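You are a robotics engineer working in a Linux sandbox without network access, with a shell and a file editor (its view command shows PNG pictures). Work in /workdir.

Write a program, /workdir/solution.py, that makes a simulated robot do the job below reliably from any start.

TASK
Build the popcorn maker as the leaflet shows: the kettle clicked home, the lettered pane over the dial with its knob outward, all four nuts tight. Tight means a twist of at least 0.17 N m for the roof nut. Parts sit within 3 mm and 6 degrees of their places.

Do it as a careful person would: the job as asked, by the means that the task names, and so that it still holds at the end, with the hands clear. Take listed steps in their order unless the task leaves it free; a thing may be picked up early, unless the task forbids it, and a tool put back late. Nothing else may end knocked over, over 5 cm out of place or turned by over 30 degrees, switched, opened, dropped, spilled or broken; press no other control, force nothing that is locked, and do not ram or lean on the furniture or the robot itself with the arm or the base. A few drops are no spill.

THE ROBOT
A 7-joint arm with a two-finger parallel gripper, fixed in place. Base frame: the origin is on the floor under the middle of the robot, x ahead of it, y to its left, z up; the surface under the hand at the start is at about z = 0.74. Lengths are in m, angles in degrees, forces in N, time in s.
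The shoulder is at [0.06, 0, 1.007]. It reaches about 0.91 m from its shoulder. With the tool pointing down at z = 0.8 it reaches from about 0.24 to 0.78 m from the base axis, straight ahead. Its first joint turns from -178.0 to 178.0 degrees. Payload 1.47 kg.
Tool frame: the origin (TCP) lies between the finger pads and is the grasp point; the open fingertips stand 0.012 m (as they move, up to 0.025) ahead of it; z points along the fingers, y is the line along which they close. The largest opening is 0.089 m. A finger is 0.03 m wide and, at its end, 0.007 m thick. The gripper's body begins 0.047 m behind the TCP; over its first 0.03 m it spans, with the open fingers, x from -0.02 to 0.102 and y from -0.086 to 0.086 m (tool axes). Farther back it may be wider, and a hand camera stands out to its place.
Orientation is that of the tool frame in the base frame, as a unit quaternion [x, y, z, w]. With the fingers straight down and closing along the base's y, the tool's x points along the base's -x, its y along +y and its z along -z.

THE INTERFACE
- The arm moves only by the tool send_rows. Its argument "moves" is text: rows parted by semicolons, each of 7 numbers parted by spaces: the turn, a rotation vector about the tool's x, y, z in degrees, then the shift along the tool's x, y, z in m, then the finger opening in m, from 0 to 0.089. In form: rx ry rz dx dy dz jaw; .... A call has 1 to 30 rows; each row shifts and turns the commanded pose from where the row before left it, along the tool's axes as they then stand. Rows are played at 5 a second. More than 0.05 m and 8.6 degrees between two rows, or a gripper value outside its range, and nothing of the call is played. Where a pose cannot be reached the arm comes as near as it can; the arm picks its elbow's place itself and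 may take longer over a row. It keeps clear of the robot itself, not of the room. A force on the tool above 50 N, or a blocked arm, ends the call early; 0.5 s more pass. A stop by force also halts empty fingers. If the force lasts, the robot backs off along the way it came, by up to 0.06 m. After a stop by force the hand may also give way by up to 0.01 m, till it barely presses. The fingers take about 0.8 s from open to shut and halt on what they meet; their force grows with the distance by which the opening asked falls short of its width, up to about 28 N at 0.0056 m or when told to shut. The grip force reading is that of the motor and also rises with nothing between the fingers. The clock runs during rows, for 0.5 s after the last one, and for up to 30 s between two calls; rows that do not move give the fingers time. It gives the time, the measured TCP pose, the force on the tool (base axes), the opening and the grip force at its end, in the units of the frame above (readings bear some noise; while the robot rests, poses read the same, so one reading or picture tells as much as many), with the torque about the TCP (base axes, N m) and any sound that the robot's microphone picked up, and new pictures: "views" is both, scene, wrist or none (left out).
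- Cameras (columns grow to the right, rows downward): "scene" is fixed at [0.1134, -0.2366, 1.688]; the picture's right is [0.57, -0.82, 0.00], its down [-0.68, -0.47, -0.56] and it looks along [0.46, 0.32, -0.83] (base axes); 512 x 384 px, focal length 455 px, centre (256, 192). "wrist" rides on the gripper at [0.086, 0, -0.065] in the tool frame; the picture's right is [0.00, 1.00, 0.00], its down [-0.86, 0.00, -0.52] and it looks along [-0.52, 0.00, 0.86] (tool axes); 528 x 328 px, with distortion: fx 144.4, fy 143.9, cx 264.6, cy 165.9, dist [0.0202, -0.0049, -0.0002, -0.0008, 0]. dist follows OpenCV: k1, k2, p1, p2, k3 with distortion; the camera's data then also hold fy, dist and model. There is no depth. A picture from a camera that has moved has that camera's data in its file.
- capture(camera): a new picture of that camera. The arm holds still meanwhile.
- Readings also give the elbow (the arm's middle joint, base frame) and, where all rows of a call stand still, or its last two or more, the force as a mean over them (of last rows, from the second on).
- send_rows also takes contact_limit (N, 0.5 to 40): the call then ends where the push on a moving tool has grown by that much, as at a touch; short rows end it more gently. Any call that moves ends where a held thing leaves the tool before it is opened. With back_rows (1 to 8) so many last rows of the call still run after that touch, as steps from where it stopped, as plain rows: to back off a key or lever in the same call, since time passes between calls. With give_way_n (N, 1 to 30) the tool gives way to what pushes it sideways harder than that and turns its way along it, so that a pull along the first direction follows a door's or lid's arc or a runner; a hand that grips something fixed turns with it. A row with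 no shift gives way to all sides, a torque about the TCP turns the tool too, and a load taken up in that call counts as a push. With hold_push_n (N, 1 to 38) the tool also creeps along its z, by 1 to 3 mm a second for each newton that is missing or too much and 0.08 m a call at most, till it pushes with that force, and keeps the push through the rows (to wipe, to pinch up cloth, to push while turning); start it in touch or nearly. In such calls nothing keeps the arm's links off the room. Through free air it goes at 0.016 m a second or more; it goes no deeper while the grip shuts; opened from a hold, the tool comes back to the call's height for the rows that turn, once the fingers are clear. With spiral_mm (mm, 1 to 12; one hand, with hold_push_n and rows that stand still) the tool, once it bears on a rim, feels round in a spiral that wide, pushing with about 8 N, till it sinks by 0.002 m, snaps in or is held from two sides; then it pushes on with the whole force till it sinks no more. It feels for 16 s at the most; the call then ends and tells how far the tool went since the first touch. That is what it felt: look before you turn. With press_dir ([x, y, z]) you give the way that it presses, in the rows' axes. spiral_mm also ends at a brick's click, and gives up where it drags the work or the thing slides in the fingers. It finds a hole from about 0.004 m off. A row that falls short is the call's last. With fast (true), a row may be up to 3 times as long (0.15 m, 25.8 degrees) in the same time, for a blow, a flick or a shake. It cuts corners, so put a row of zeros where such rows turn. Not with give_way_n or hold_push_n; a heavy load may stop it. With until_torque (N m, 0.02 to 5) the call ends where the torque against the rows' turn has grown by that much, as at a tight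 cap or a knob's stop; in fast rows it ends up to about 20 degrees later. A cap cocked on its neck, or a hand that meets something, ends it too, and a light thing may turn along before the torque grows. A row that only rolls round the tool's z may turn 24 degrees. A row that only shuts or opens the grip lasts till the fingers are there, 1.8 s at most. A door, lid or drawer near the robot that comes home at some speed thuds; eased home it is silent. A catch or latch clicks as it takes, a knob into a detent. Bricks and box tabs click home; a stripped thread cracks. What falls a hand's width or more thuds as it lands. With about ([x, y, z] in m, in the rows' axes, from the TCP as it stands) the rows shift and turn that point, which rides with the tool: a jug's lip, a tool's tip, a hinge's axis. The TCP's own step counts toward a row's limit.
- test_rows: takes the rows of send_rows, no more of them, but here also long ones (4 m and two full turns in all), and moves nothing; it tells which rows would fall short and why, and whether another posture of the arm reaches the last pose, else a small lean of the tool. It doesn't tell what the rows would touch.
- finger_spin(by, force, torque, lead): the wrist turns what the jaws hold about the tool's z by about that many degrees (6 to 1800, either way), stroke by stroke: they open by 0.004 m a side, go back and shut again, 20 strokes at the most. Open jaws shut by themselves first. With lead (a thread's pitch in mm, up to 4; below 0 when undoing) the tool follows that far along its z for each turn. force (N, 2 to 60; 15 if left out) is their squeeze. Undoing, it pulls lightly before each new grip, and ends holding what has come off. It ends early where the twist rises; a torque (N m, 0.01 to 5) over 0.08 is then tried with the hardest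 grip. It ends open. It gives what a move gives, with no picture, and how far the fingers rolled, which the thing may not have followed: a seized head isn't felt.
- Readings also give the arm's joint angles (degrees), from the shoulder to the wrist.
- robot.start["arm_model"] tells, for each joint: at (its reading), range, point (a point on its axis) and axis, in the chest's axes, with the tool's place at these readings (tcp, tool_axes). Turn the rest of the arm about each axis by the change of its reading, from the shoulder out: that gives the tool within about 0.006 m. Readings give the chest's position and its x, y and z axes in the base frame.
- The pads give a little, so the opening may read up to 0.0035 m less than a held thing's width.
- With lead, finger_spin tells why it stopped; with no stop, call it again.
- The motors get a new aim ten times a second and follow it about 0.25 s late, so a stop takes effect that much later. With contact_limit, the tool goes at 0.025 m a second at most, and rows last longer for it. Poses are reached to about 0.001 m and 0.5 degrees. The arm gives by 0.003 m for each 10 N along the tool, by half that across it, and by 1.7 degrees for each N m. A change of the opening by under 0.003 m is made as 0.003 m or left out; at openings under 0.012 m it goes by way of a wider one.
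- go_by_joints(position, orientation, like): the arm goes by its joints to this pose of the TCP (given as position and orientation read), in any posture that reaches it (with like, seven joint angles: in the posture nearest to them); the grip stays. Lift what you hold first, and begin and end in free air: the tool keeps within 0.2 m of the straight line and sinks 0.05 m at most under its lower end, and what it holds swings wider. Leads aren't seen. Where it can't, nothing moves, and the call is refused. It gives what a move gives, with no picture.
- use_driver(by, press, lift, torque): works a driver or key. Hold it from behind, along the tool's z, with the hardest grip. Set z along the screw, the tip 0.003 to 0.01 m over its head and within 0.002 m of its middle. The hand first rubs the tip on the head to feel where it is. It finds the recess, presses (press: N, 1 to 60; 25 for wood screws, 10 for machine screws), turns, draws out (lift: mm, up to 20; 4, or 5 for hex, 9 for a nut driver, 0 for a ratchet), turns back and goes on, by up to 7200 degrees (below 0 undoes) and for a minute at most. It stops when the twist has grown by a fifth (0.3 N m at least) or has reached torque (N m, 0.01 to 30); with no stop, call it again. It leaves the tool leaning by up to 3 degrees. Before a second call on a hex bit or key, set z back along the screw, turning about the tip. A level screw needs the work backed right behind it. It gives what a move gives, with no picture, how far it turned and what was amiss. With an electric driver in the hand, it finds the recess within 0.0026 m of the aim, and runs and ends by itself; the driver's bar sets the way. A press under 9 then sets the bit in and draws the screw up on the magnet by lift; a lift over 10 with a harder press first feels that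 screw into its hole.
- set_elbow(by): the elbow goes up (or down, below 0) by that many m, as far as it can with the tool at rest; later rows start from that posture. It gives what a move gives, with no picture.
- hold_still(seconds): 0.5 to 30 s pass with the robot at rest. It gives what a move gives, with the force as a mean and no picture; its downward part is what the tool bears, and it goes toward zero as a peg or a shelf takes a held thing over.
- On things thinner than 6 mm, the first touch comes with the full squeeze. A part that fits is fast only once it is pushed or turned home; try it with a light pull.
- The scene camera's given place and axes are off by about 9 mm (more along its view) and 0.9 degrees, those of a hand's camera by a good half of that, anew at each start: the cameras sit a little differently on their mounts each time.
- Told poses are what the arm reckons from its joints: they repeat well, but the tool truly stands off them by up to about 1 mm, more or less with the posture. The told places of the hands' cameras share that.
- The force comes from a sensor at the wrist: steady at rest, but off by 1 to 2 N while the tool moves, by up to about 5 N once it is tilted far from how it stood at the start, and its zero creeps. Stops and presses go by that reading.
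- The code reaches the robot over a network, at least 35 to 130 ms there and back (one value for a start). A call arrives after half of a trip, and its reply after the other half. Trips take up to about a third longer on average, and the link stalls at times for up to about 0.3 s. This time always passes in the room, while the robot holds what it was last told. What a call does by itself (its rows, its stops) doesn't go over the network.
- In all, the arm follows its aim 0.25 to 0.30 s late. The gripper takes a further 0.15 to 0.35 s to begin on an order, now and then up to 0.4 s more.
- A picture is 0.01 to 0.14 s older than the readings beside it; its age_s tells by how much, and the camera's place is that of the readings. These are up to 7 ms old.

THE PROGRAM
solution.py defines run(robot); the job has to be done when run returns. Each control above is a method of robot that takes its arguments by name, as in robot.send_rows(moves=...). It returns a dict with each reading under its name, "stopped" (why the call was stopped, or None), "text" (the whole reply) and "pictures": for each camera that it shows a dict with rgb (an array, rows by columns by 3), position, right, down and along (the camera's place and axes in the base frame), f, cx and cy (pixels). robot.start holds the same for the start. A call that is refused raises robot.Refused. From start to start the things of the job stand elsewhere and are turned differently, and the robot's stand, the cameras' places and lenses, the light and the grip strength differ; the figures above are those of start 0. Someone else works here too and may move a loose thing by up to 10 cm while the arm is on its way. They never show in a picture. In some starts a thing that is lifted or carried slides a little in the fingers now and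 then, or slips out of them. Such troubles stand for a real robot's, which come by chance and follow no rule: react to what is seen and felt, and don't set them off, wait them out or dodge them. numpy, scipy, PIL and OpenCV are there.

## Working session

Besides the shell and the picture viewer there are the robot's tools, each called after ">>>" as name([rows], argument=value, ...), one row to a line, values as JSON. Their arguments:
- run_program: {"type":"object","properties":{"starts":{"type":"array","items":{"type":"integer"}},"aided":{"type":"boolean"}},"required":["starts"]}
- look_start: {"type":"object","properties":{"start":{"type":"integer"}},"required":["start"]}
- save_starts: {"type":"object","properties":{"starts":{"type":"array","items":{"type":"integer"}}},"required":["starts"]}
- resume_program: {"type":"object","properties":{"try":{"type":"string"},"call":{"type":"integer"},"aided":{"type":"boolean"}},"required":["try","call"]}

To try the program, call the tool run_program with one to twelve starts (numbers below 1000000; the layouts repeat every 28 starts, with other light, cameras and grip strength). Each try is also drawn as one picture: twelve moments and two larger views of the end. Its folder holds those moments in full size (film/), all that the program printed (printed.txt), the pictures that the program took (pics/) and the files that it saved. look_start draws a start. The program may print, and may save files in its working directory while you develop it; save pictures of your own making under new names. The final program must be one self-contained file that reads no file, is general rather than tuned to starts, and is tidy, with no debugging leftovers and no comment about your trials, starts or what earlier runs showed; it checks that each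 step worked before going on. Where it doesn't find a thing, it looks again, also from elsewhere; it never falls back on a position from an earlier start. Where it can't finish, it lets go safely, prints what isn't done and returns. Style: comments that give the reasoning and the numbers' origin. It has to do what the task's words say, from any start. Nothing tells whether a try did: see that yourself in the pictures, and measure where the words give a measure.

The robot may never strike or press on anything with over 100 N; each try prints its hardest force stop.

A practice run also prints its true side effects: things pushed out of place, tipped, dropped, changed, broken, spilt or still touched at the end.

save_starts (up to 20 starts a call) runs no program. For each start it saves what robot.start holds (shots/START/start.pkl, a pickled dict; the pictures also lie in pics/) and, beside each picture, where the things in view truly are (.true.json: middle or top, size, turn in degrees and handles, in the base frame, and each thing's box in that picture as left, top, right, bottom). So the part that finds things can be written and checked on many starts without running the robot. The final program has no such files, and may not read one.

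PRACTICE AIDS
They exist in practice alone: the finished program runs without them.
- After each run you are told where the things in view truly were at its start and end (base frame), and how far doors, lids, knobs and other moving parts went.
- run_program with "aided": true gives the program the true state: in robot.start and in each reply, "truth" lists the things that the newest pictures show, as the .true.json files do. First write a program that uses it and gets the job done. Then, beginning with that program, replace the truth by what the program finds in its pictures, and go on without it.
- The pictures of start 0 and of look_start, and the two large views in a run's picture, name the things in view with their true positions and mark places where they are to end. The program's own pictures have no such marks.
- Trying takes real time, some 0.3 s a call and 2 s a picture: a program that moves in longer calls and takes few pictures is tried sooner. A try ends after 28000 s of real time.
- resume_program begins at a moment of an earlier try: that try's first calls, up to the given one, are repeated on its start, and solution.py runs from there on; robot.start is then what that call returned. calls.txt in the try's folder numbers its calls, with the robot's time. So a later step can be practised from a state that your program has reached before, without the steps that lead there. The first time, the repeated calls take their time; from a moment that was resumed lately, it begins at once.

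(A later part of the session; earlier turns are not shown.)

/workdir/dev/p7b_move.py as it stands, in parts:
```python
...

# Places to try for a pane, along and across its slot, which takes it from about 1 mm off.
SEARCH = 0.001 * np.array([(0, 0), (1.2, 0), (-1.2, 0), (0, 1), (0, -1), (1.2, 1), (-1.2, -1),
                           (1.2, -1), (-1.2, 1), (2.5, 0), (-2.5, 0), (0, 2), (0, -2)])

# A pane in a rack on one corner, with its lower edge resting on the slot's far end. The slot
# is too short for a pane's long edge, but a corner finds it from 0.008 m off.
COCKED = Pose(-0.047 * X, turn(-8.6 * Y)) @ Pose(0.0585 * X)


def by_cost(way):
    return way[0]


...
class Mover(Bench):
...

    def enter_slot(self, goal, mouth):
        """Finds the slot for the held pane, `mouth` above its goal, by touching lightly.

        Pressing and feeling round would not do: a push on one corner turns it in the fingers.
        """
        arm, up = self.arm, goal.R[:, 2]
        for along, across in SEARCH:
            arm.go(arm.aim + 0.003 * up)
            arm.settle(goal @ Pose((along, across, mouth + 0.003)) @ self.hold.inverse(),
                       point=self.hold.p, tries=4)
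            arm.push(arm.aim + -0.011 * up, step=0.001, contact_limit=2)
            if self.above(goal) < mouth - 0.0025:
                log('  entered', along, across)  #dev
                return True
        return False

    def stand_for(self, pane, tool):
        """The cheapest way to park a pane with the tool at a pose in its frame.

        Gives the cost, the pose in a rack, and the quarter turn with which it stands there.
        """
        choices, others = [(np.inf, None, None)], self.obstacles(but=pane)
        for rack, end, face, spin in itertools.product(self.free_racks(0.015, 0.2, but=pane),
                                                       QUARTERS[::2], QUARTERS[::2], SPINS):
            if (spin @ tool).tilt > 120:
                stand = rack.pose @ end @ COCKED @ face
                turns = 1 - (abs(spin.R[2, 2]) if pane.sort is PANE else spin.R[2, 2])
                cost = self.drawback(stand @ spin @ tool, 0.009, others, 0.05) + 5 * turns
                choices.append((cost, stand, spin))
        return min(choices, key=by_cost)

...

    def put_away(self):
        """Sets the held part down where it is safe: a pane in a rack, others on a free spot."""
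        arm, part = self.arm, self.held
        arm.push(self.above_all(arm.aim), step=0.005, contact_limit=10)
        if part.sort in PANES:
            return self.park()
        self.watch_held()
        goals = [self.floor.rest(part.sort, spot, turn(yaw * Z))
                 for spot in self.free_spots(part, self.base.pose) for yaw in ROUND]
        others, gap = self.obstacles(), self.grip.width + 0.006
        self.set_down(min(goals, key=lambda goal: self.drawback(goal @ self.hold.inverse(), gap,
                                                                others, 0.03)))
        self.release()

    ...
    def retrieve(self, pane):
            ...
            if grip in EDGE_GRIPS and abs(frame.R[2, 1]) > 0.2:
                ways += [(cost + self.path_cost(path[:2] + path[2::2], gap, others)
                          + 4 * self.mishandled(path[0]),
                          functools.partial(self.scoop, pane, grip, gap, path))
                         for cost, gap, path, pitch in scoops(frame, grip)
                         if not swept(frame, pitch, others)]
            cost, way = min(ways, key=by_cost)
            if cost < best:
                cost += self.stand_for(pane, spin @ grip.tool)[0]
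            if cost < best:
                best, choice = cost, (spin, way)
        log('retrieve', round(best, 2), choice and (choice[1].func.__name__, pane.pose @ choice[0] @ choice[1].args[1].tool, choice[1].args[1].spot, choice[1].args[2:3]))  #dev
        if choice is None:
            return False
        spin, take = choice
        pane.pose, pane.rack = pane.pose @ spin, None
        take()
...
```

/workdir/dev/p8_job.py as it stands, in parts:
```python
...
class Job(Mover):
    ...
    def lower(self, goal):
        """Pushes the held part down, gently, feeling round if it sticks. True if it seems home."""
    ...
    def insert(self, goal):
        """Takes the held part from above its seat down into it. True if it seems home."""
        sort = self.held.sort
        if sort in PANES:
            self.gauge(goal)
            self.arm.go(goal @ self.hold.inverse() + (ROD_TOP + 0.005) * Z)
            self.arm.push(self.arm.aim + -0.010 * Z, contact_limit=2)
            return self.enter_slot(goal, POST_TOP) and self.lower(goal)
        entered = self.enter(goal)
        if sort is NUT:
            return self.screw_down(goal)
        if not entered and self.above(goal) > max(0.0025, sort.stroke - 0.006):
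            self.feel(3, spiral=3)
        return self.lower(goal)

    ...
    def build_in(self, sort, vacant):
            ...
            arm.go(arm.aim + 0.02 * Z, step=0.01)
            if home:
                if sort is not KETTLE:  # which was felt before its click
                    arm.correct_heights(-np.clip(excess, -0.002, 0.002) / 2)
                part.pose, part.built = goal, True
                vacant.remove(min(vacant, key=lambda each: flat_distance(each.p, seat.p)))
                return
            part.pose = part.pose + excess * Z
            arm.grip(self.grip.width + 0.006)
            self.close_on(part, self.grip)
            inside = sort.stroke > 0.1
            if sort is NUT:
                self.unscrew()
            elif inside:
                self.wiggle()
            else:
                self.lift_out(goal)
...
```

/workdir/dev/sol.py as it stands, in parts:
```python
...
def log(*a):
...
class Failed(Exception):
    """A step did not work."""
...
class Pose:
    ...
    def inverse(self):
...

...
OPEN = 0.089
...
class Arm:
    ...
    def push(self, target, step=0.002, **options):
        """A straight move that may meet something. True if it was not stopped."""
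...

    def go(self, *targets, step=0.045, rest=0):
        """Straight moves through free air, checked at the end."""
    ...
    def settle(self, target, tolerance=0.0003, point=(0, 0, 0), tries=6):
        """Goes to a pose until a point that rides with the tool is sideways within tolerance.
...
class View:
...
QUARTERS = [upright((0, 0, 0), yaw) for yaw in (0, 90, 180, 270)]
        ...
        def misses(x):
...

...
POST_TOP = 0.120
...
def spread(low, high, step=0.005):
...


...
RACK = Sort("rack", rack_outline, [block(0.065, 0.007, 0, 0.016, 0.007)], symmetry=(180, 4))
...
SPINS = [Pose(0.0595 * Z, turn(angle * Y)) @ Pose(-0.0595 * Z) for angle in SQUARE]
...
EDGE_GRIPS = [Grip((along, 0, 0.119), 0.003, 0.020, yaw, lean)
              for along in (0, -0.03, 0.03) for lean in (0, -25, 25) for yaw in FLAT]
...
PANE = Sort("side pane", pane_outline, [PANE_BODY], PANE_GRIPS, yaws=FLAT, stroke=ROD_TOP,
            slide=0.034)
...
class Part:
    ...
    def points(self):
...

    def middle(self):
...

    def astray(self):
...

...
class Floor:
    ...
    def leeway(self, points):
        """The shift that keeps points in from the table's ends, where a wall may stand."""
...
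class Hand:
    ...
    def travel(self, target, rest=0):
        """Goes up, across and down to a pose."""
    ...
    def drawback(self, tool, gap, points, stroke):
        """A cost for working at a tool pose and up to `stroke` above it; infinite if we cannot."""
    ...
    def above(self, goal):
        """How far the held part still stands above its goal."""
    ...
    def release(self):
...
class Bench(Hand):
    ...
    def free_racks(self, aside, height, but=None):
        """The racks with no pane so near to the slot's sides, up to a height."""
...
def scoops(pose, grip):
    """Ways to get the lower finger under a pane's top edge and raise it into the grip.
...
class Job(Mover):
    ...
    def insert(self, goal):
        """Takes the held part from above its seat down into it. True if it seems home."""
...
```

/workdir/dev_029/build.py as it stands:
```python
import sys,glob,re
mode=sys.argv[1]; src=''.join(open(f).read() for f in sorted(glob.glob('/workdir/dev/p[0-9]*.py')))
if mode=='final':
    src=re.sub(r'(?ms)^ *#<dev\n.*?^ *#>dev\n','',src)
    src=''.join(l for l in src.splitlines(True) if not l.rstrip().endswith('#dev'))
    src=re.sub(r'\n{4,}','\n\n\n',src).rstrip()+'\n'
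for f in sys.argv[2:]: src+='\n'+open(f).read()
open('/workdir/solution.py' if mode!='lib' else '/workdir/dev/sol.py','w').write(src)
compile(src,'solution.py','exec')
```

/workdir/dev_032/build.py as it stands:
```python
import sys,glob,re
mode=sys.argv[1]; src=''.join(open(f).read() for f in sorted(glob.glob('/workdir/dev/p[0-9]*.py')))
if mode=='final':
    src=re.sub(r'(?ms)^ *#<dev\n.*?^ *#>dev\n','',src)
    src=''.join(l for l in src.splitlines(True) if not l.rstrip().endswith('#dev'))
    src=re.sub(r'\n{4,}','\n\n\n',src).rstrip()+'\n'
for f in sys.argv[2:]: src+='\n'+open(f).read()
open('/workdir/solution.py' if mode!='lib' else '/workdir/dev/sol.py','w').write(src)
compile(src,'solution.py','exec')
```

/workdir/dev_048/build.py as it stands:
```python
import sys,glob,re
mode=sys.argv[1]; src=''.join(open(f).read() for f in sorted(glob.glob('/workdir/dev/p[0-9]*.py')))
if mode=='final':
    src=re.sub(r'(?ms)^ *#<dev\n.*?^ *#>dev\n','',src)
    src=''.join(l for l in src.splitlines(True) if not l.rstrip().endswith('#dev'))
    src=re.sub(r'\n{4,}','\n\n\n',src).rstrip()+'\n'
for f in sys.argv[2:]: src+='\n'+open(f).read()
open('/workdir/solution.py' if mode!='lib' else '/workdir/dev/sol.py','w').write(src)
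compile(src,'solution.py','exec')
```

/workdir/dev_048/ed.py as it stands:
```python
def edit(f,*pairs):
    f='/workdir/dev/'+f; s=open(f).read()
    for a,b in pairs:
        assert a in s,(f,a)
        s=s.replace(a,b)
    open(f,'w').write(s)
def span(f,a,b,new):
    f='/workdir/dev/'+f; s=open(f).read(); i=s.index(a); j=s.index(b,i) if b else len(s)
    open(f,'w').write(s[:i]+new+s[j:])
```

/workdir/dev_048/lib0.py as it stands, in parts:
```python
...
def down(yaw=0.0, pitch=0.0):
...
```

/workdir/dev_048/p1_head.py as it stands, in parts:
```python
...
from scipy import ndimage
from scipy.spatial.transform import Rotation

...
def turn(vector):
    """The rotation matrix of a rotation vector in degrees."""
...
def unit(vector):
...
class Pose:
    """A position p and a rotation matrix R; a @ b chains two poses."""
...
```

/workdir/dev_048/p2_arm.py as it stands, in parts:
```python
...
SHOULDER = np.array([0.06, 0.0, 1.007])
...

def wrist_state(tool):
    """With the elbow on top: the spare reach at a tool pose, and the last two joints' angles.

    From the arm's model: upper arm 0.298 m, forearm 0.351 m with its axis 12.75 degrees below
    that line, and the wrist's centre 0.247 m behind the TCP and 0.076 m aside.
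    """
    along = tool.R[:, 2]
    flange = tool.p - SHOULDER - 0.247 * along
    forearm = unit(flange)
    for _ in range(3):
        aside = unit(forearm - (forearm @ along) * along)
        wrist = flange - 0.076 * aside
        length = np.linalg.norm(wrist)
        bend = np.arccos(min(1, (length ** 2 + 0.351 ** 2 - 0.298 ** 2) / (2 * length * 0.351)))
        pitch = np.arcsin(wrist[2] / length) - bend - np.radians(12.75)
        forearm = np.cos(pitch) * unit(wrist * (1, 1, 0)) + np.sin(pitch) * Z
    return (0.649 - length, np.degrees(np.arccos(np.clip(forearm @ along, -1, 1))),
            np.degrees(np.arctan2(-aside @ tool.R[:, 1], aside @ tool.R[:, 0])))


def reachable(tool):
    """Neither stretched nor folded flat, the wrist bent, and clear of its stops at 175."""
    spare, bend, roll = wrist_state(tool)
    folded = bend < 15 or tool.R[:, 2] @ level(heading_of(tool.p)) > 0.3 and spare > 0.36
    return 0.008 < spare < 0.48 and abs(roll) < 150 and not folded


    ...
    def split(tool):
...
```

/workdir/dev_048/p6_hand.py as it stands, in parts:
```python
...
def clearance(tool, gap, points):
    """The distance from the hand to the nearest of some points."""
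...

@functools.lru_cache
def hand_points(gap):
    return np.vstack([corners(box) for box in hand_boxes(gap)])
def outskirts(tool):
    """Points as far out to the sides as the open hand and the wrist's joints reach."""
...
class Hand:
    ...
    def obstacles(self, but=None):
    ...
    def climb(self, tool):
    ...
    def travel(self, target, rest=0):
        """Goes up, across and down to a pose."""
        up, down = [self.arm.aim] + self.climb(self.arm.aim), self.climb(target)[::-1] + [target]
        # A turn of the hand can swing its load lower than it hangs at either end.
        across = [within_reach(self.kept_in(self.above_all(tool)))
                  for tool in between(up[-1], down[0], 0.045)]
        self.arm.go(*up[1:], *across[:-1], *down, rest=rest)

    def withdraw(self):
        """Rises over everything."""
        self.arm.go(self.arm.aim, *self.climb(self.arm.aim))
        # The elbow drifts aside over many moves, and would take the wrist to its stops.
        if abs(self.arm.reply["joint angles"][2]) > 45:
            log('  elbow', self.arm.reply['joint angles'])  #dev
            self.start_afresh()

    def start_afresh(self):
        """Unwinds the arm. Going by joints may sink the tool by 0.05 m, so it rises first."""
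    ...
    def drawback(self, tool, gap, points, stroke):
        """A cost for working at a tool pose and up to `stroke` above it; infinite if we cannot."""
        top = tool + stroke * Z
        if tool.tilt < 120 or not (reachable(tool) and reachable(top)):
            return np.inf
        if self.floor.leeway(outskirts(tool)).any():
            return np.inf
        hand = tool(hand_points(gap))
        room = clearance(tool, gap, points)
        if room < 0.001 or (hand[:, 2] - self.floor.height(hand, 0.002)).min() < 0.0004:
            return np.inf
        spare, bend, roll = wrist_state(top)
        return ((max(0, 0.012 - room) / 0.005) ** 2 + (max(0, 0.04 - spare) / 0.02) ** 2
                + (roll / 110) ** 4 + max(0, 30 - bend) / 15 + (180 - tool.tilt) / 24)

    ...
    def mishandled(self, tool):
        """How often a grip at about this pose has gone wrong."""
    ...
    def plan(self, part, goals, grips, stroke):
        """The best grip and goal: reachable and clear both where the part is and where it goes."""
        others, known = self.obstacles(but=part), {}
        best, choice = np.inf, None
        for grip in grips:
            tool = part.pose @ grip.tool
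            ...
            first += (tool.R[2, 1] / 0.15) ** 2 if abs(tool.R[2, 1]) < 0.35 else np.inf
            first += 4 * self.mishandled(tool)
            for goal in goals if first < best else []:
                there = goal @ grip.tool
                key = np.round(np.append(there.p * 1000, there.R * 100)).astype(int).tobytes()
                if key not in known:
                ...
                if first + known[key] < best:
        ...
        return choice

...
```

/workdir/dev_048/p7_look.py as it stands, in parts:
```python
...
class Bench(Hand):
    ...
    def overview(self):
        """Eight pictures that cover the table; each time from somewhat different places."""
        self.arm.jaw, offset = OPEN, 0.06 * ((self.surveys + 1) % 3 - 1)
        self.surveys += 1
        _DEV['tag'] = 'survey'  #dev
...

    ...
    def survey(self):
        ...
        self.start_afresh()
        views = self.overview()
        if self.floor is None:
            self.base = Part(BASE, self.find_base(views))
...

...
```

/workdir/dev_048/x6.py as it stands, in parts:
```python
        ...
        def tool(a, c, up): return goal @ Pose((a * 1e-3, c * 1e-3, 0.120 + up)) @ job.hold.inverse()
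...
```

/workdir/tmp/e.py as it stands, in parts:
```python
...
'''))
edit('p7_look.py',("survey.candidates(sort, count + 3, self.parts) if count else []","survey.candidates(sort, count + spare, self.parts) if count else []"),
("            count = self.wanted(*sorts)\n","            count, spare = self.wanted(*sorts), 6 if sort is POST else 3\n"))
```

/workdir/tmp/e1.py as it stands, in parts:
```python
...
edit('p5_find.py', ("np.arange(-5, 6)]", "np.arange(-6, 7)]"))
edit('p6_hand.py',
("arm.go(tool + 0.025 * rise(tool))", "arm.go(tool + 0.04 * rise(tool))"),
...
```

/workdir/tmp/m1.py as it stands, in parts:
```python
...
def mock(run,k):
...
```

```bash
cd /workdir && for s in 236 237 238 239 240 241 242 243 244 245 246 247; do echo "== $s"; grep -h "DROP side\|DROP lett" -A3 runs/049_start$s/log.txt | grep "DROP" | cut -c1-200; grep -h "TRUTH" runs/049_start$s/log.txt | grep pane | cut -c1-400; ls runs/049_start$s/ck_0[789]* runs/049_start$s/ck_1[01]* 2>/dev/null | sed 's/.*\///' | tr '\n' ' '; echo; done
```

```text
== 236
[1284s c648 p187] DROP side pane 7 18 <0.6465 -0.1663 1.0816 yaw -67.2 tilt 176.6> None thud
[1290s c653 p187] TRUTH [('side pane', [0.629, -0.011, 0.857], 0), ('side pane', [0.678, -0.087, 0.749], 90), ('side pane', [0.596, -0.263, 0.807], 5), ('hatch pane', [0.525, -0.263, 0.807], 5)]
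ck_07_c562.pkl ck_08_c596.pkl ck_09_c634.pkl ck_10_c734.pkl ck_11_c861.pkl 
== 237
[1050s c582 p141] DROP side pane 9 18 <0.6392 -0.1185 1.0822 yaw -52.4 tilt 177.2> None thud
[1057s c587 p141] TRUTH [('side pane', [0.628, -0.028, 0.857], 0), ('side pane', [0.775, -0.129, 0.748], 94), ('side pane', [0.594, -0.28, 0.807], 5), ('hatch pane', [0.523, -0.28, 0.807], 5)]
ck_07_c427.pkl ck_08_c527.pkl ck_09_c568.pkl ck_10_c663.pkl ck_11_c790.pkl 
== 238
[1180s c627 p144] DROP lettered pane 9 14 <0.5478 -0.1761 1.0812 yaw -90.7 tilt 177.9> None thud
[1186s c632 p144] TRUTH [('side pane', [0.628, 0.01, 0.857], 0), ('side pane', [0.627, -0.12, 0.857], 0), ('side pane', [0.692, -0.055, 0.857], 0), ('hatch pane', [0.476, -0.214, 0.755], 100)]
ck_07_c446.pkl ck_08_c477.pkl ck_09_c533.pkl ck_10_c572.pkl ck_11_c613.pkl 
== 239
[1017s c522 p136] DROP side pane 6 19 <0.6700 -0.2251 1.0806 yaw -77.0 tilt 168.3> None thud
[1023s c527 p136] TRUTH [('side pane', [0.662, -0.224, 0.823], 7), ('side pane', [0.658, -0.28, 0.807], 5), ('side pane', [0.593, -0.28, 0.807], 5), ('hatch pane', [0.522, -0.28, 0.807], 5)]
ck_07_c404.pkl ck_08_c508.pkl ck_11_c706.pkl 
== 240
[1046s c573 p122] DROP lettered pane 10 14 <0.5530 0.0058 1.0807 yaw -89.9 tilt 178.7> None None
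[1052s c578 p122] TRUTH [('side pane', [0.628, 0.019, 0.857], 0), ('side pane', [0.628, 0.149, 0.857], 0), ('side pane', [0.692, 0.083, 0.857], 0), ('hatch pane', [0.487, 0.204, 0.755], 90)]
ck_07_c406.pkl ck_08_c441.pkl ck_09_c478.pkl ck_10_c517.pkl ck_11_c558.pkl 
== 241
[959s c485 p120] DROP side pane 10 17 <0.6173 -0.0569 1.0824 yaw -47.0 tilt 168.9> None thud
[965s c490 p120] TRUTH [('side pane', [0.52, -0.149, 0.755], 96), ('side pane', [0.658, -0.28, 0.807], 5), ('side pane', [0.593, -0.28, 0.807], 5), ('hatch pane', [0.524, -0.28, 0.807], 3)]
ck_07_c407.pkl ck_08_c471.pkl ck_09_c853.pkl ck_10_c1194.pkl ck_11_c1345.pkl 
== 242

== 243
[974s c518 p124] DROP side pane 12 18 <0.6347 -0.0265 1.0820 yaw -30.5 tilt 178.3> None None
[980s c523 p124] TRUTH [('side pane', [0.627, -0.031, 0.857], 0), ('side pane', [0.475, 0.127, 0.749], 95), ('side pane', [0.593, -0.28, 0.807], 5), ('hatch pane', [0.523, -0.28, 0.807], 5)]
ck_07_c429.pkl ck_08_c462.pkl ck_09_c504.pkl ck_10_c600.pkl ck_11_c735.pkl 
== 244
ck_07_c1027.pkl 
== 245
[770s c436 p106] DROP side pane 11 19 <0.6458 -0.1581 1.0839 yaw -42.6 tilt 161.3> None thud, thud
[776s c441 p106] TRUTH [('side pane', [0.762, -0.385, 0.759], 93), ('side pane', [0.658, -0.38, 0.807], 5), ('side pane', [0.593, -0.38, 0.807], 5), ('hatch pane', [0.522, -0.38, 0.807], 5)]
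ck_07_c390.pkl ck_08_c422.pkl ck_09_c518.pkl ck_10_c558.pkl 
== 246
[925s c455 p132] DROP side pane 13 18 <0.6388 -0.0855 1.0814 yaw -23.0 tilt 169.5> None thud
[931s c460 p132] TRUTH [('side pane', [0.647, -0.051, 0.805], 17), ('side pane', [0.658, -0.28, 0.807], 5), ('side pane', [0.593, -0.28, 0.807], 5), ('hatch pane', [0.522, -0.28, 0.807], 5)]
ck_07_c404.pkl ck_08_c440.pkl ck_09_c596.pkl ck_10_c636.pkl 
== 247
[755s c431 p91] DROP side pane 0 13 <0.6535 -0.2801 0.9271 yaw -89.8 tilt 175.2> None None
[762s c436 p91] TRUTH [('side pane', [0.636, -0.04, 0.857], 0), ('side pane', [0.668, -0.279, 0.807], 5), ('side pane', [0.594, -0.28, 0.807], 5), ('hatch pane', [0.523, -0.28, 0.807], 5)]
ck_07_c337.pkl ck_08_c374.pkl ck_09_c416.pkl ck_10_c494.pkl ck_11_c533.pkl 
```

```bash
cd /workdir && python3 dev/build.py lib && timeout 500 python3 tmp/m1.py 049_start236 2>&1 | cut -c1-260 | head -30; diff <(sed -n '/def shove/,/def retrieve/p' dev_048/p7b_move.py) /dev/null | cut -c3- | head -90
```

```text
<0.6281 0.0534 0.7980 yaw -179.4 tilt 0.0> [('nut', array([0.3908, 0.0738])), ('nut', array([ 0.4173, -0.2195])), ('nut', array([0.444 , 0.1397])), ('nut', array([0.382 , 0.1891])), ('sid', array([ 0.6767, -0.028 ])), ('let', array([ 0.5356, -0.2635]))]
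flat square False 1.5s [(inf, None)]
flat 30 False 1.4s [(inf, None)]
lean 27 False 1.7s [(inf, None)]
lean 27 side False 1.6s [(inf, None)]
lean 60 scoop 1.9s [(np.float64(10.54), ('scoop', <0.5645 -0.0527 0.8016 yaw -133.0 tilt 111.5>, array([0.   , 0.   , 0.119]), (np.float64(0.018459553513993032),)))]
Traceback (most recent call last):
  File "/workdir/tmp/m1.py", line 35, in <module>
    trial(s,'on racks',pane,centred((rack.pose.p[0]+(-.0 if k==8 else .065),rack.pose.p[1]+.03,MAT+.0175),turn(90*Z)@turn(90*X)))
                                     ^^^^^^^^^
AttributeError: 'NoneType' object has no attribute 'pose'
48d0
    def shoves(self, pane):
        """Ways to push a lying pane by an edge: round till it is square, and to the mat's edge.

        Each is a cost, the opening, the tool's poses, and how the pane then lies.
        """
        others, middle, mat = self.neighbours(pane), pane.middle(), self.floor.pose
        normal = pane.pose.R[:, 1] * np.sign(pane.pose.R[2, 1])
        flat = Pose(middle, turn(-tipping(normal)) @ pane.pose.R) @ Pose(-PANE.middle)
        flat = flat.at_height(MAT + 0.0015)
        for spin, end, gap, before in itertools.product(SPINS, QUARTERS[::2], (0.07, 0.03),
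                                                        (0, 0.025, 0.05)):
            ahead, brink = -(flat @ spin).R[:, 2], mat @ end @ Pose(self.floor.HALF[0] * X)
            yaw = wrap(brink.yaw - heading_of(ahead))
            # It follows both fingers round a radius of its radius of gyration squared
            # (0.0023 m2, here with a margin) over their distance from its middle line.
            pivot = middle + np.sign(yaw) * 0.0027 / (gap / 2 + 0.007) * np.cross(Z, ahead)
            moves = [Pose()] + [upright(pivot + before * ahead, angle) @ Pose(-pivot)
                                for angle in np.linspace(0, yaw, 5)]
            # Its middle is to pass the edge by a little: so the last of the way is done afresh.
            way = 0.003 - brink.inverse()(moves[-1](middle))[0]
            way = way - 0.015 if abs(yaw) > 5 or way + before > 0.04 else max(way, 0.004)
            moves += [moves[-1] + step * brink.R[:, 0] for step in spread(0, max(0, way), 0.03)]
            if abs(yaw) > 65 or way < -0.008 or blocked([move @ flat for move in moves], others):
                continue
            moves[0] = Pose(-0.008 * ahead)
            foot = (flat @ spin)(0.119 * Z) + -0.0007 * Z
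            # The fingers' leading corners go on the floor, so the hand can lean only forward.
            for side, lean in itertools.product((1, -1), (0, 20)):
                axes = hand_axes(heading_of(side * ahead), -side * lean)
                tool = Pose(foot - axes @ (tip_length(gap) * Z + 0.015 * side * X), axes)
                path = [move @ tool for move in moves]
                yield (self.path_cost(path[::2] + path[-1:], gap, others) + 20 * (before - gap)
                       + abs(yaw) / 20 + 4 * self.mishandled(path[0]), gap, path, moves[-1] @ flat)

    def shove(self, pane):
        """Pushes a flat pane half off the mat, where it tips. False if it cannot."""
        arm, lying = self.arm, abs(pane.pose.R[2, 1]) > 0.9 and self.floor.beyond(pane.middle()) < 0.004
        cost, gap, path, there = min(self.shoves(pane) if lying else [], key=by_cost,
                                     default=(np.inf, None, None, None))
        log('shove', round(cost, 1), path and (gap, path[0], path[-1], there(PANE.middle)))  #dev
        if cost == np.inf:
            return False
        self.alight(path[0], gap)
        arm.play([row + (arm.aim.p[2] - path[0].p[2]) * Z for a, b in zip(path, path[1:])
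                  for row in between(a, b, 0.003, 2)], contact_limit=6)
        arm.go(arm.aim + 0.004 * unit(path[0].p - path[-1].p))
        pane.pose, pane.rack = there, None
        return True
```

```bash
cd /workdir && cat > tmp/e50.py <<'EOF'
import sys; sys.path.insert(0,'dev')
from ed import *
span('p2_arm.py','def wrist_state(tool):','def reachable(tool):','''def posture(tool):
    """With the elbow on top: the wrist's centre, the way from there to the tool's axis, and
    the forearm's direction.

    From the arm's model: upper arm 0.298 m, forearm 0.351 m with its axis 12.75 degrees below
    that line, and the wrist's centre 0.247 m behind the TCP and 0.076 m aside.
    """
    along = tool.R[:, 2]
    flange = tool.p - SHOULDER - 0.247 * along
    forearm = unit(flange)
    for _ in range(3):
        aside = unit(forearm - (forearm @ along) * along)
        wrist = flange - 0.076 * aside
        length = np.linalg.norm(wrist)
        bend = np.arccos(min(1, (length ** 2 + 0.351 ** 2 - 0.298 ** 2) / (2 * length * 0.351)))
        pitch = np.arcsin(wrist[2] / length) - bend - np.radians(12.75)
        forearm = np.cos(pitch) * unit(wrist * (1, 1, 0)) + np.sin(pitch) * Z
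    return SHOULDER + wrist, aside, forearm


def wrist_state(tool):
    """The spare reach at a tool pose, and the last two joints' angles."""
    wrist, aside, forearm = posture(tool)
    return (0.649 - np.linalg.norm(wrist - SHOULDER),
            np.degrees(np.arccos(np.clip(forearm @ tool.R[:, 2], -1, 1))),
            np.degrees(np.arctan2(-aside @ tool.R[:, 1], aside @ tool.R[:, 0])))


''')
edit('p6_hand.py',('''@functools.lru_cache
def hand_points''','''def arm_clearance(tool, points):
    """The distance from the middle line of the wrist and forearm to the nearest of some points."""
    wrist, aside, forearm = posture(tool)
    middles = wrist + np.vstack([0.076 * aside, np.outer(spread(0, 0.2, 0.04), -forearm)])
    return distance.cdist(middles, points).min()


@functools.lru_cache
def hand_points'''))
edit('p1_head.py',('from scipy.spatial.transform import Rotation','from scipy.spatial import distance\nfrom scipy.spatial.transform import Rotation'))
EOF
python3 tmp/e50.py && python3 dev/build.py lib && cat > tmp/m5.py <<'EOF'
exec(open('/workdir/tmp/m1.py').read().split("if __name__")[0])
s=mock('049_start241',9); print(s.base.pose)
pane=[p for p in s.parts if p.astray()][0]; others=s.obstacles(but=pane)
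pane.pose=Pose((0.6920,-0.2204,0.8070),turn(179.9*Z)@turn(-89.7*X)); print(pane.middle())
import re
for l in open('/workdir/runs/049_start241/calls.txt'):
    pass
for spin in SPINS:
  frame=pane.pose@spin
  for grip in EDGE_GRIPS:
    for cost,gap,path,pitch in scoops(frame,grip):
        if abs(gap-.01846)<1e-4 and np.linalg.norm(path[0].p-(.6981,-.1937,.8195))<.006:
            print(path[0],[round(arm_clearance(t,others),3) for t in path],posture(path[2]))
EOF
python3 tmp/m5.py; grep -n "distance" dev/p*.py | grep -v flat_distance | head
```

```text
<0.5545 0.0496 0.7980 yaw -100.7 tilt 0.0>
[ 0.6919 -0.2799  0.8073]
<0.6980 -0.1936 0.8184 yaw -23.8 tilt 107.8> [np.float64(0.067), np.float64(0.058), np.float64(0.06), np.float64(0.063), np.float64(0.067), np.float64(0.07), np.float64(0.074), np.float64(0.077), np.float64(0.072)] (array([0.7368, 0.0155, 0.9339]), array([ 0.8558, -0.2669, -0.4431]), array([ 0.9458,  0.0216, -0.3241]))
<0.6980 -0.1936 0.8184 yaw 156.2 tilt 107.8> [np.float64(0.067), np.float64(0.058), np.float64(0.06), np.float64(0.063), np.float64(0.067), np.float64(0.07), np.float64(0.074), np.float64(0.077), np.float64(0.072)] (array([0.7368, 0.0155, 0.9339]), array([ 0.8558, -0.2669, -0.4431]), array([ 0.9458,  0.0216, -0.3241]))
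dev/p1_head.py:17:from scipy.spatial import distance
dev/p6_hand.py:4:    """The distance from the hand to the nearest of some points."""
dev/p6_hand.py:15:    """The distance from the middle line of the wrist and forearm to the nearest of some points."""
dev/p6_hand.py:18:    return distance.cdist(middles, points).min()
```

```bash
cd /workdir && cat > tmp/e51.py <<'EOF'
import sys; sys.path.insert(0,'dev')
from ed import *
edit('p6_hand.py',
('''        if self.floor.leeway(outskirts(tool)).any():
            return np.inf
''','''        if self.floor.leeway(outskirts(tool)).any():
            return np.inf
        # A hand that leans far brings the arm, whose joints are 0.07 m in radius, low down.
        if tool.tilt < 145 and arm_clearance(tool, points) < 0.075:
            return np.inf
'''),
('''        """Goes up, across and down to a pose."""
''','''        """Goes up, across and down to a pose."""
        if self.twisted(60) and not self.held:
            self.start_afresh()
'''),
('''    def withdraw(self):
        """Rises over everything."""
        self.arm.go(self.arm.aim, *self.climb(self.arm.aim))
        # The elbow drifts aside over many moves, and would take the wrist to its stops.
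        if abs(self.arm.reply["joint angles"][2]) > 45:
            log('  elbow', self.arm.reply['joint angles'])  #dev
            self.start_afresh()
''','''    def twisted(self, limit):
        """The elbow drifts aside over many moves, and would take joints to their stops."""
        return abs(self.arm.reply["joint angles"][2]) > limit

    def withdraw(self):
        """Rises over everything."""
        if not self.twisted(45):
            self.arm.go(self.arm.aim, *self.climb(self.arm.aim))
        if self.twisted(45):
            log('  elbow', self.arm.reply['joint angles'])  #dev
            self.start_afresh()
'''),
('''            first += 4 * self.mishandled(tool)
''','''            first += 4 * self.mishandled(tool)
            if clearance(tool, grip.width, others) < 0.001:
                continue  # the fingers would shut on something else as well
'''))
edit('p7_look.py',
('''        self.arm.jaw, offset = OPEN, 0.06 * ((self.surveys + 1) % 3 - 1)
''','''        self.start_afresh()
        self.arm.jaw, offset = OPEN, 0.06 * ((self.surveys + 1) % 3 - 1)
'''),
('''        self.start_afresh()
        views = self.overview()
        if self.floor is None:''','''        views = self.overview()
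        if self.floor is None:'''))
EOF
python3 tmp/e51.py; for s in 240 245 246; do echo == $s; grep -n "missed\|MISHAP\|elbow\|go_by\|GAVE" runs/049_start$s/log.txt | cut -c1-260 | head -14; done
```

```text
== 240
2:[3s c1 p0] go_by_joints {'position': [0.46, 0.2, 1.0819], 'orientation': [0.9961946980917454, 0.0, 0.08715574274765815, 0.0], 'like': [26.56505117707799, -10.0, 0.0, 120.0, 0.0, 70.05642989691427, 30.077336472116354]} <0.4596 0.1997 1.0820 yaw 0.1 tilt 170.1
133:[163s c81 p30] MISHAP staged drop
138:[184s c95 p33] go_by_joints {'position': [0.46, 0.2, 1.04], 'orientation': [0.9961946980917454, 0.0, 0.08715574274765815, 0.0], 'like': [26.56505117707799, -10.0, 0.0, 120.0, 0.0, 63.22466038200762, 30.6109560038817]} <0.4604 0.2005 1.0390 yaw 0.2 tilt 169
506:[1048s c574 p122] MISHAP staged drop
513:[1109s c604 p132] go_by_joints {'position': [0.46, 0.2, 1.04], 'orientation': [0.9961946980917454, 0.0, 0.08715574274765815, 0.0], 'like': [26.56505117707799, -10.0, 0.0, 120.0, 0.0, 63.22466038200762, 30.6109560038817]} <0.4595 0.1996 1.0392 yaw 0.0 tilt 
566:[1164s c628 p143]   elbow [55.6, 35.9, -89.1, 109.7, 37.7, 73.5, 101.5]
567:[1168s c631 p143] go_by_joints {'position': [0.46, 0.2, 1.04], 'orientation': [0.9961946980917454, 0.0, 0.08715574274765815, 0.0], 'like': [26.56505117707799, -10.0, 0.0, 120.0, 0.0, 63.22466038200762, 30.6109560038817]} <0.4598 0.2002 1.0394 yaw 0.2 tilt 
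570:[1181s c638 p146]   elbow [26.9, 23.6, -50.9, 97.1, 19.3, 68.5, 114.8]
571:[1185s c641 p146] go_by_joints {'position': [0.46, 0.2, 1.04], 'orientation': [0.9961946980917454, 0.0, 0.08715574274765815, 0.0], 'like': [26.56505117707799, -10.0, 0.0, 120.0, 0.0, 63.22466038200762, 30.6109560038817]} <0.4597 0.2005 1.0393 yaw 0.1 tilt 
577:[1228s c669 p159]   missed <0.6395 0.4400 0.9947 yaw 0.0 tilt 155.0> [ 0.0002 -0.0476 -0.0003] [0.     0.0419 0.    ] [175.4, -64.2, -90.7, 72.8, -88.4, 87.8, 68.7]
579:[1229s c670 p159]   missed <0.6395 0.4400 0.9947 yaw 0.0 tilt 155.0> [ 0.0003 -0.0481 -0.0001] [-0.1119  0.0419 -0.0248] [175.4, -64.1, -90.8, 72.9, -88.3, 87.8, 68.6]
581:[1230s c671 p159]   missed <0.6395 0.4400 0.9947 yaw 0.0 tilt 155.0> [ 0.0003 -0.048  -0.    ] [-0.1119  0.0419 -0.0248] [175.4, -64.1, -90.7, 72.9, -88.3, 87.8, 68.6]
582:[1230s c671 p159] MISHAP the arm does not reach a pose
585:[1233s c674 p159]   missed <0.6398 0.3920 1.0247 yaw 0.0 tilt 155.0> [ 0.0009 -0.0013 -0.0249] [0. 0. 0.] [175.5, -62.5, -92.1, 72.3, -86.4, 87.0, 68.1]
== 245
2:[3s c1 p0] go_by_joints {'position': [0.46, 0.2, 1.0526], 'orientation': [0.9961946980917454, 0.0, 0.08715574274765815, 0.0], 'like': [26.56505117707799, -10.0, 0.0, 120.0, 0.0, 65.28687498935022, 30.444641667113284]} <0.4593 0.2001 1.0525 yaw 0.3 tilt 169.9
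113:[74s c30 p14]   elbow [56.1, -1.7, -52.0, 119.7, -1.4, 61.5, 130.5]
114:[78s c33 p14] go_by_joints {'position': [0.46, 0.2, 1.04], 'orientation': [0.9961946980917454, 0.0, 0.08715574274765815, 0.0], 'like': [26.56505117707799, -10.0, 0.0, 120.0, 0.0, 63.22466038200762, 30.6109560038817]} <0.4601 0.2002 1.0399 yaw -0.1 tilt 169
199:[364s c197 p54] MISHAP staged drop
204:[385s c211 p57] go_by_joints {'position': [0.46, 0.2, 1.04], 'orientation': [0.9961946980917454, 0.0, 0.08715574274765815, 0.0], 'like': [26.56505117707799, -10.0, 0.0, 120.0, 0.0, 63.22466038200762, 30.6109560038817]} <0.4598 0.2004 1.0394 yaw -0.1 tilt 1
334:[565s c312 p82] MISHAP staged drop
414:[771s c437 p106] MISHAP staged drop
419:[790s c449 p109]   elbow [4.2, 44.4, -56.2, 72.6, 35.8, 80.8, 108.3]
420:[794s c452 p109] go_by_joints {'position': [0.46, 0.2, 1.04], 'orientation': [0.9961946980917454, 0.0, 0.08715574274765815, 0.0], 'like': [26.56505117707799, -10.0, 0.0, 120.0, 0.0, 63.22466038200762, 30.6109560038817]} <0.4599 0.2006 1.0398 yaw 0.0 tilt 1
425:[819s c466 p115]   elbow [2.7, 27.7, -46.7, 90.9, 21.1, 70.5, 114.2]
426:[823s c469 p115] go_by_joints {'position': [0.46, 0.2, 1.04], 'orientation': [0.9961946980917454, 0.0, 0.08715574274765815, 0.0], 'like': [26.56505117707799, -10.0, 0.0, 120.0, 0.0, 63.22466038200762, 30.6109560038817]} <0.4596 0.2004 1.0395 yaw 0.2 tilt 1
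473:[1006s c568 p131] go_by_joints {'position': [0.46, 0.2, 1.04], 'orientation': [0.9961946980917454, 0.0, 0.08715574274765815, 0.0], 'like': [26.56505117707799, -10.0, 0.0, 120.0, 0.0, 63.22466038200762, 30.6109560038817]} <0.4597 0.2003 1.0397 yaw 0.2 tilt 
528:[1074s c599 p145]   elbow [-6.9, 57.0, -53.3, 45.7, 42.4, 91.2, 111.7]
529:[1078s c602 p145] go_by_joints {'position': [0.46, 0.2, 1.04], 'orientation': [0.9961946980917454, 0.0, 0.08715574274765815, 0.0], 'like': [26.56505117707799, -10.0, 0.0, 120.0, 0.0, 63.22466038200762, 30.6109560038817]} <0.4592 0.2003 1.0402 yaw 0.0 tilt 
== 246
2:[4s c1 p0] go_by_joints {'position': [0.46, 0.2, 1.0725], 'orientation': [0.9961946980917454, 0.0, 0.08715574274765815, 0.0], 'like': [26.56505117707799, -10.0, 0.0, 120.0, 0.0, 68.5290104700983, 30.19261009621812]} <0.4603 0.1998 1.0728 yaw -0.0 tilt 170.1>
122:[117s c51 p20]   elbow [66.5, -3.9, -79.2, 116.7, -2.7, 84.0, 3.8]
123:[122s c54 p20] go_by_joints {'position': [0.46, 0.2, 1.04], 'orientation': [0.9961946980917454, 0.0, 0.08715574274765815, 0.0], 'like': [26.56505117707799, -10.0, 0.0, 120.0, 0.0, 63.22466038200762, 30.6109560038817]} <0.4601 0.2005 1.0403 yaw -0.2 tilt 17
168:[274s c148 p42] MISHAP staged drop
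173:[295s c162 p45] go_by_joints {'position': [0.46, 0.2, 1.04], 'orientation': [0.9961946980917454, 0.0, 0.08715574274765815, 0.0], 'like': [26.56505117707799, -10.0, 0.0, 120.0, 0.0, 63.22466038200762, 30.6109560038817]} <0.4593 0.2003 1.0405 yaw 0.2 tilt 16
268:[312s c178 p53] MISHAP no kettle was found
270:[349s c182 p53] go_by_joints {'position': [0.46, 0.2, 1.04], 'orientation': [0.9961946980917454, 0.0, 0.08715574274765815, 0.0], 'like': [26.56505117707799, -10.0, 0.0, 120.0, 0.0, 63.22466038200762, 30.6109560038817]} <0.4596 0.1999 1.0404 yaw -0.2 tilt 1
365:[399s c201 p61] go_by_joints {'position': [0.46, 0.2, 1.04], 'orientation': [0.9961946980917454, 0.0, 0.08715574274765815, 0.0], 'like': [26.56505117707799, -10.0, 0.0, 120.0, 0.0, 63.22466038200762, 30.6109560038817]} <0.4602 0.1995 1.0402 yaw -0.2 tilt 1
460:[416s c217 p69] MISHAP no kettle was found
462:[452s c221 p69] go_by_joints {'position': [0.46, 0.2, 1.04], 'orientation': [0.9961946980917454, 0.0, 0.08715574274765815, 0.0], 'like': [26.56505117707799, -10.0, 0.0, 120.0, 0.0, 63.22466038200762, 30.6109560038817]} <0.4600 0.1997 1.0396 yaw -0.4 tilt 1
557:[504s c240 p77] go_by_joints {'position': [0.46, 0.2, 1.04], 'orientation': [0.9961946980917454, 0.0, 0.08715574274765815, 0.0], 'like': [26.56505117707799, -10.0, 0.0, 120.0, 0.0, 63.22466038200762, 30.6109560038817]} <0.4598 0.1993 1.0399 yaw -0.0 tilt 1
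652:[521s c256 p85] MISHAP no kettle was found
654:[557s c260 p85] go_by_joints {'position': [0.46, 0.2, 1.04], 'orientation': [0.9961946980917454, 0.0, 0.08715574274765815, 0.0], 'like': [26.56505117707799, -10.0, 0.0, 120.0, 0.0, 63.22466038200762, 30.6109560038817]} <0.4601 0.1995 1.0397 yaw -0.4 tilt 1
749:[607s c279 p93] go_by_joints {'position': [0.46, 0.2, 1.04], 'orientation': [0.9961946980917454, 0.0, 0.08715574274765815, 0.0], 'like': [26.56505117707799, -10.0, 0.0, 120.0, 0.0, 63.22466038200762, 30.6109560038817]} <0.4595 0.1994 1.0397 yaw -0.2 tilt 1
```

```bash
cd /workdir && cat > tmp/e52.py <<'EOF'
import sys; sys.path.insert(0,'dev')
from ed import *
span('p7b_move.py','# Places to try for a pane','def by_cost','''# Places to try for a pane, along and across its slot, which takes it from about 1 mm off.
SEARCH = 0.001 * np.array([(0, 0), (1.2, 0), (-1.2, 0), (0, 1), (0, -1), (1.2, 1), (-1.2, -1),
                           (1.2, -1), (-1.2, 1), (2.5, 0), (-2.5, 0), (0, 2), (0, -2)])
ACROSS = 0.001 * np.array([0, 1, -1, 2, -2, 0.5, -0.5, 1.5, -1.5, 3, -3, 4, -4])

# A pane in a rack on one corner. That finds the slot even if the pane is held 0.02 m and
# 10 degrees off; let go, it then sinks until its lower edge rests on the slot's end.
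COCKED = Pose(-0.015 * X, turn(-20 * Y)) @ Pose(0.0585 * X)


''')
span('p7b_move.py','    def enter_slot(','    def put_away(','''    def enter_slot(self, goal, mouth, offsets):
        """Finds the slot for the held pane, `mouth` above its goal, by touching lightly.

        Pressing and feeling round would not do: a push on one corner turns it in the fingers.
        """
        arm = self.arm
        for offset in offsets:
            arm.go(arm.aim + 0.003 * Z)
            arm.settle(goal @ self.hold.inverse() + (offset + (mouth + 0.003) * Z),
                       point=self.hold.p, tries=4)
            arm.push(arm.aim + -0.011 * Z, step=0.001, contact_limit=2)
            if self.above(goal) < mouth - 0.0025:
                log('  entered', offset)  #dev
                return True
        return False

    def stand_for(self, pane, tool):
        """The cheapest way to park a pane with the tool at a pose in its frame.

        Gives the cost, its pose in a rack, a shift from there to just beside the rack, and the
        quarter turn with which it stands there.
        """
        choices, others = [(np.inf, None, None, None)], self.obstacles(but=pane)
        for rack, end, face, spin in itertools.product(self.free_racks(0.015, 0.2, but=pane),
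                                                       QUARTERS[::2], QUARTERS[::2], SPINS):
            stand = rack.pose @ end @ COCKED @ face
            there = stand @ spin @ tool
            turns = 1 - (abs(spin.R[2, 2]) if pane.sort is PANE else spin.R[2, 2])
            cost = self.drawback(there, self.gap_for(pane, tool), others, 0.05) + 5 * turns
            for aside in np.outer((0.014, -0.014), stand.R[:, 1]) if cost < np.inf else []:
                choices.append((cost + self.drawback(there + aside, 0.003, others, 0.05) / 2
                                + 4 * self.mishandled(there), stand, aside, spin))
        return min(choices, key=by_cost)

    def park(self):
        """Stands the held pane in a rack, as near to the right way up as the hand can."""
        arm, pane = self.arm, self.held
        _, stand, aside, spin = self.stand_for(pane, self.hold.inverse(), self.grip.width)
        if stand is None:
            raise Failed(f"no rack can take the {pane.sort.name}")
        self.hold = self.hold @ spin.inverse()
        tool = stand @ self.hold.inverse()
        log('park', stand, tool)  #dev
        self.misses.append(tool)
        # How low it hangs from the fingers is felt first, on the mat beside the rack.
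        self.travel(tool + aside + (RACK.height + pane.sort.slide) * Z)
        if arm.push(tool + aside + -0.02 * Z, contact_limit=2):
            raise Failed(f"the {pane.sort.name} does not reach the mat")
        mouth = self.above(stand) + RACK.height
        log('  hangs', round(self.above(stand) * 1e3, 1))  #dev
        arm.go(arm.aim + RACK.height * Z)
        if not self.enter_slot(stand, mouth, np.outer(ACROSS, stand.R[:, 1])):
            raise Failed(f"the {pane.sort.name} does not go into a rack")
        arm.push(arm.aim + -RACK.height * Z, contact_limit=2)
        self.misses.pop()
        self.hold, pane.rack = self.hold @ spin, None
        self.release()

''')
edit('p7b_move.py',('self.gap_for(pane, tool)','width + 0.006'),('there + aside, 0.003,','there + aside, width,'),
('def stand_for(self, pane, tool):','def stand_for(self, pane, tool, width):'),
('self.stand_for(pane, spin @ grip.tool)[0]','self.stand_for(pane, spin @ grip.tool, grip.width)[0]'))
edit('p8_job.py',('''            return self.enter_slot(goal, POST_TOP) and self.lower(goal)''','''            return self.enter_slot(goal, POST_TOP, SEARCH @ goal.R.T[:2]) and self.lower(goal)'''))
EOF
python3 tmp/e52.py; cat tmp/pv.py; python3 tmp/pv.py 240:125 240:130 238:147 238:150; grep -n "spot\|retrieve\|stray" runs/049_start240/log.txt runs/049_start238/log.txt | cut -c1-230 | head -30
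```

```text
import sys,glob,cv2,numpy as np
ims=[]
for a in sys.argv[1:]:
    s,n=a.split(':'); d=glob.glob(f'/workdir/runs/{s}*')[0] if '_' in s else glob.glob(f'/workdir/runs/049_start{s}')[0]
    fs=sorted(glob.glob(d+'/pics/*wrist.png'),key=lambda f:int(f.split('/')[-1].split('_')[0]))
    if fs[0].endswith('000_wrist.png'): fs=fs[1:]
    im=cv2.imread(fs[int(n)-1])[:285]; cv2.putText(im,a,(3,14),0,.5,(0,255,0),1); ims.append(im)
n=min(3,len(ims))
while len(ims)%n: ims.append(ims[0]*0)
cv2.imwrite('/workdir/tmp/m.png',np.vstack([np.hstack(ims[i:i+n]) for i in range(0,len(ims),n)]))
runs/049_start240/log.txt:509:[1070s c589 p127]    stray lettered pane [0.3, 0.19, 0.16, 0.16, 0.15, 0.15, 0.14, 0.14, 0.12, 0.12]
runs/049_start240/log.txt:510:[1070s c589 p127] spot lettered pane (array([0.4862, 0.2021, 0.7482]), <0.5375 0.2321 0.7480 yaw 120.4 tilt 89.8>) 0.3000
runs/049_start240/log.txt:511:[1098s c601 p132]    stray lettered pane [0.34, 0.16, 0.15, 0.15, 0.15, 0.14, 0.14, 0.13, 0.12]
runs/049_start240/log.txt:512:[1098s c601 p132] spot lettered pane (array([0.4864, 0.2022, 0.7485]), <0.5377 0.2322 0.7493 yaw 120.4 tilt 90.7>) 0.3400
runs/049_start238/log.txt:748:[1206s c643 p149]    stray lettered pane [0.47, 0.43, 0.23, 0.22, 0.2, 0.17, 0.14, 0.14, 0.12, 0.0]
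runs/049_start238/log.txt:749:[1206s c643 p149] spot lettered pane (array([ 0.4734, -0.2126,  0.762 ]), <0.4988 -0.1597 0.7719 yaw -27.2 tilt 99.6>) 0.4700
runs/049_start238/log.txt:750:[1234s c654 p154]    stray lettered pane [0.47, 0.47, 0.47, 0.4, 0.38, 0.28, 0.28, 0.28, 0.22, 0.16]
runs/049_start238/log.txt:751:[1234s c654 p154] spot lettered pane (array([ 0.4743, -0.2142,  0.7606]), <0.4996 -0.1613 0.7703 yaw -27.1 tilt 99.4>) 0.4700
runs/049_start238/log.txt:753:[1234s c654 p154] retrieve inf None
runs/049_start238/log.txt:809:[1319s c687 p167]    stray lettered pane [0.42, 0.41, 0.39, 0.36, 0.36]
runs/049_start238/log.txt:810:[1319s c687 p167] spot lettered pane (array([ 0.4753, -0.2145,  0.7609]), <0.5003 -0.1614 0.7704 yaw -26.7 tilt 99.2>) 0.4200
runs/049_start238/log.txt:812:[1319s c687 p167] retrieve inf None
runs/049_start238/log.txt:872:[1412s c728 p183]    stray lettered pane [0.42, 0.41, 0.36, 0.36, 0.14]
runs/049_start238/log.txt:873:[1412s c728 p183] spot lettered pane (array([ 0.4752, -0.2146,  0.7605]), <0.5006 -0.1615 0.7694 yaw -27.0 tilt 98.6>) 0.4200
runs/049_start238/log.txt:875:[1412s c728 p183] retrieve inf None
runs/049_start238/log.txt:934:[1502s c762 p196]    stray lettered pane [0.42, 0.41, 0.37, 0.37]
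runs/049_start238/log.txt:935:[1502s c762 p196] spot lettered pane (array([ 0.4749, -0.2142,  0.7601]), <0.5000 -0.1612 0.7697 yaw 153.2 tilt 99.3>) 0.4200
runs/049_start238/log.txt:937:[1502s c762 p196] retrieve inf None
```

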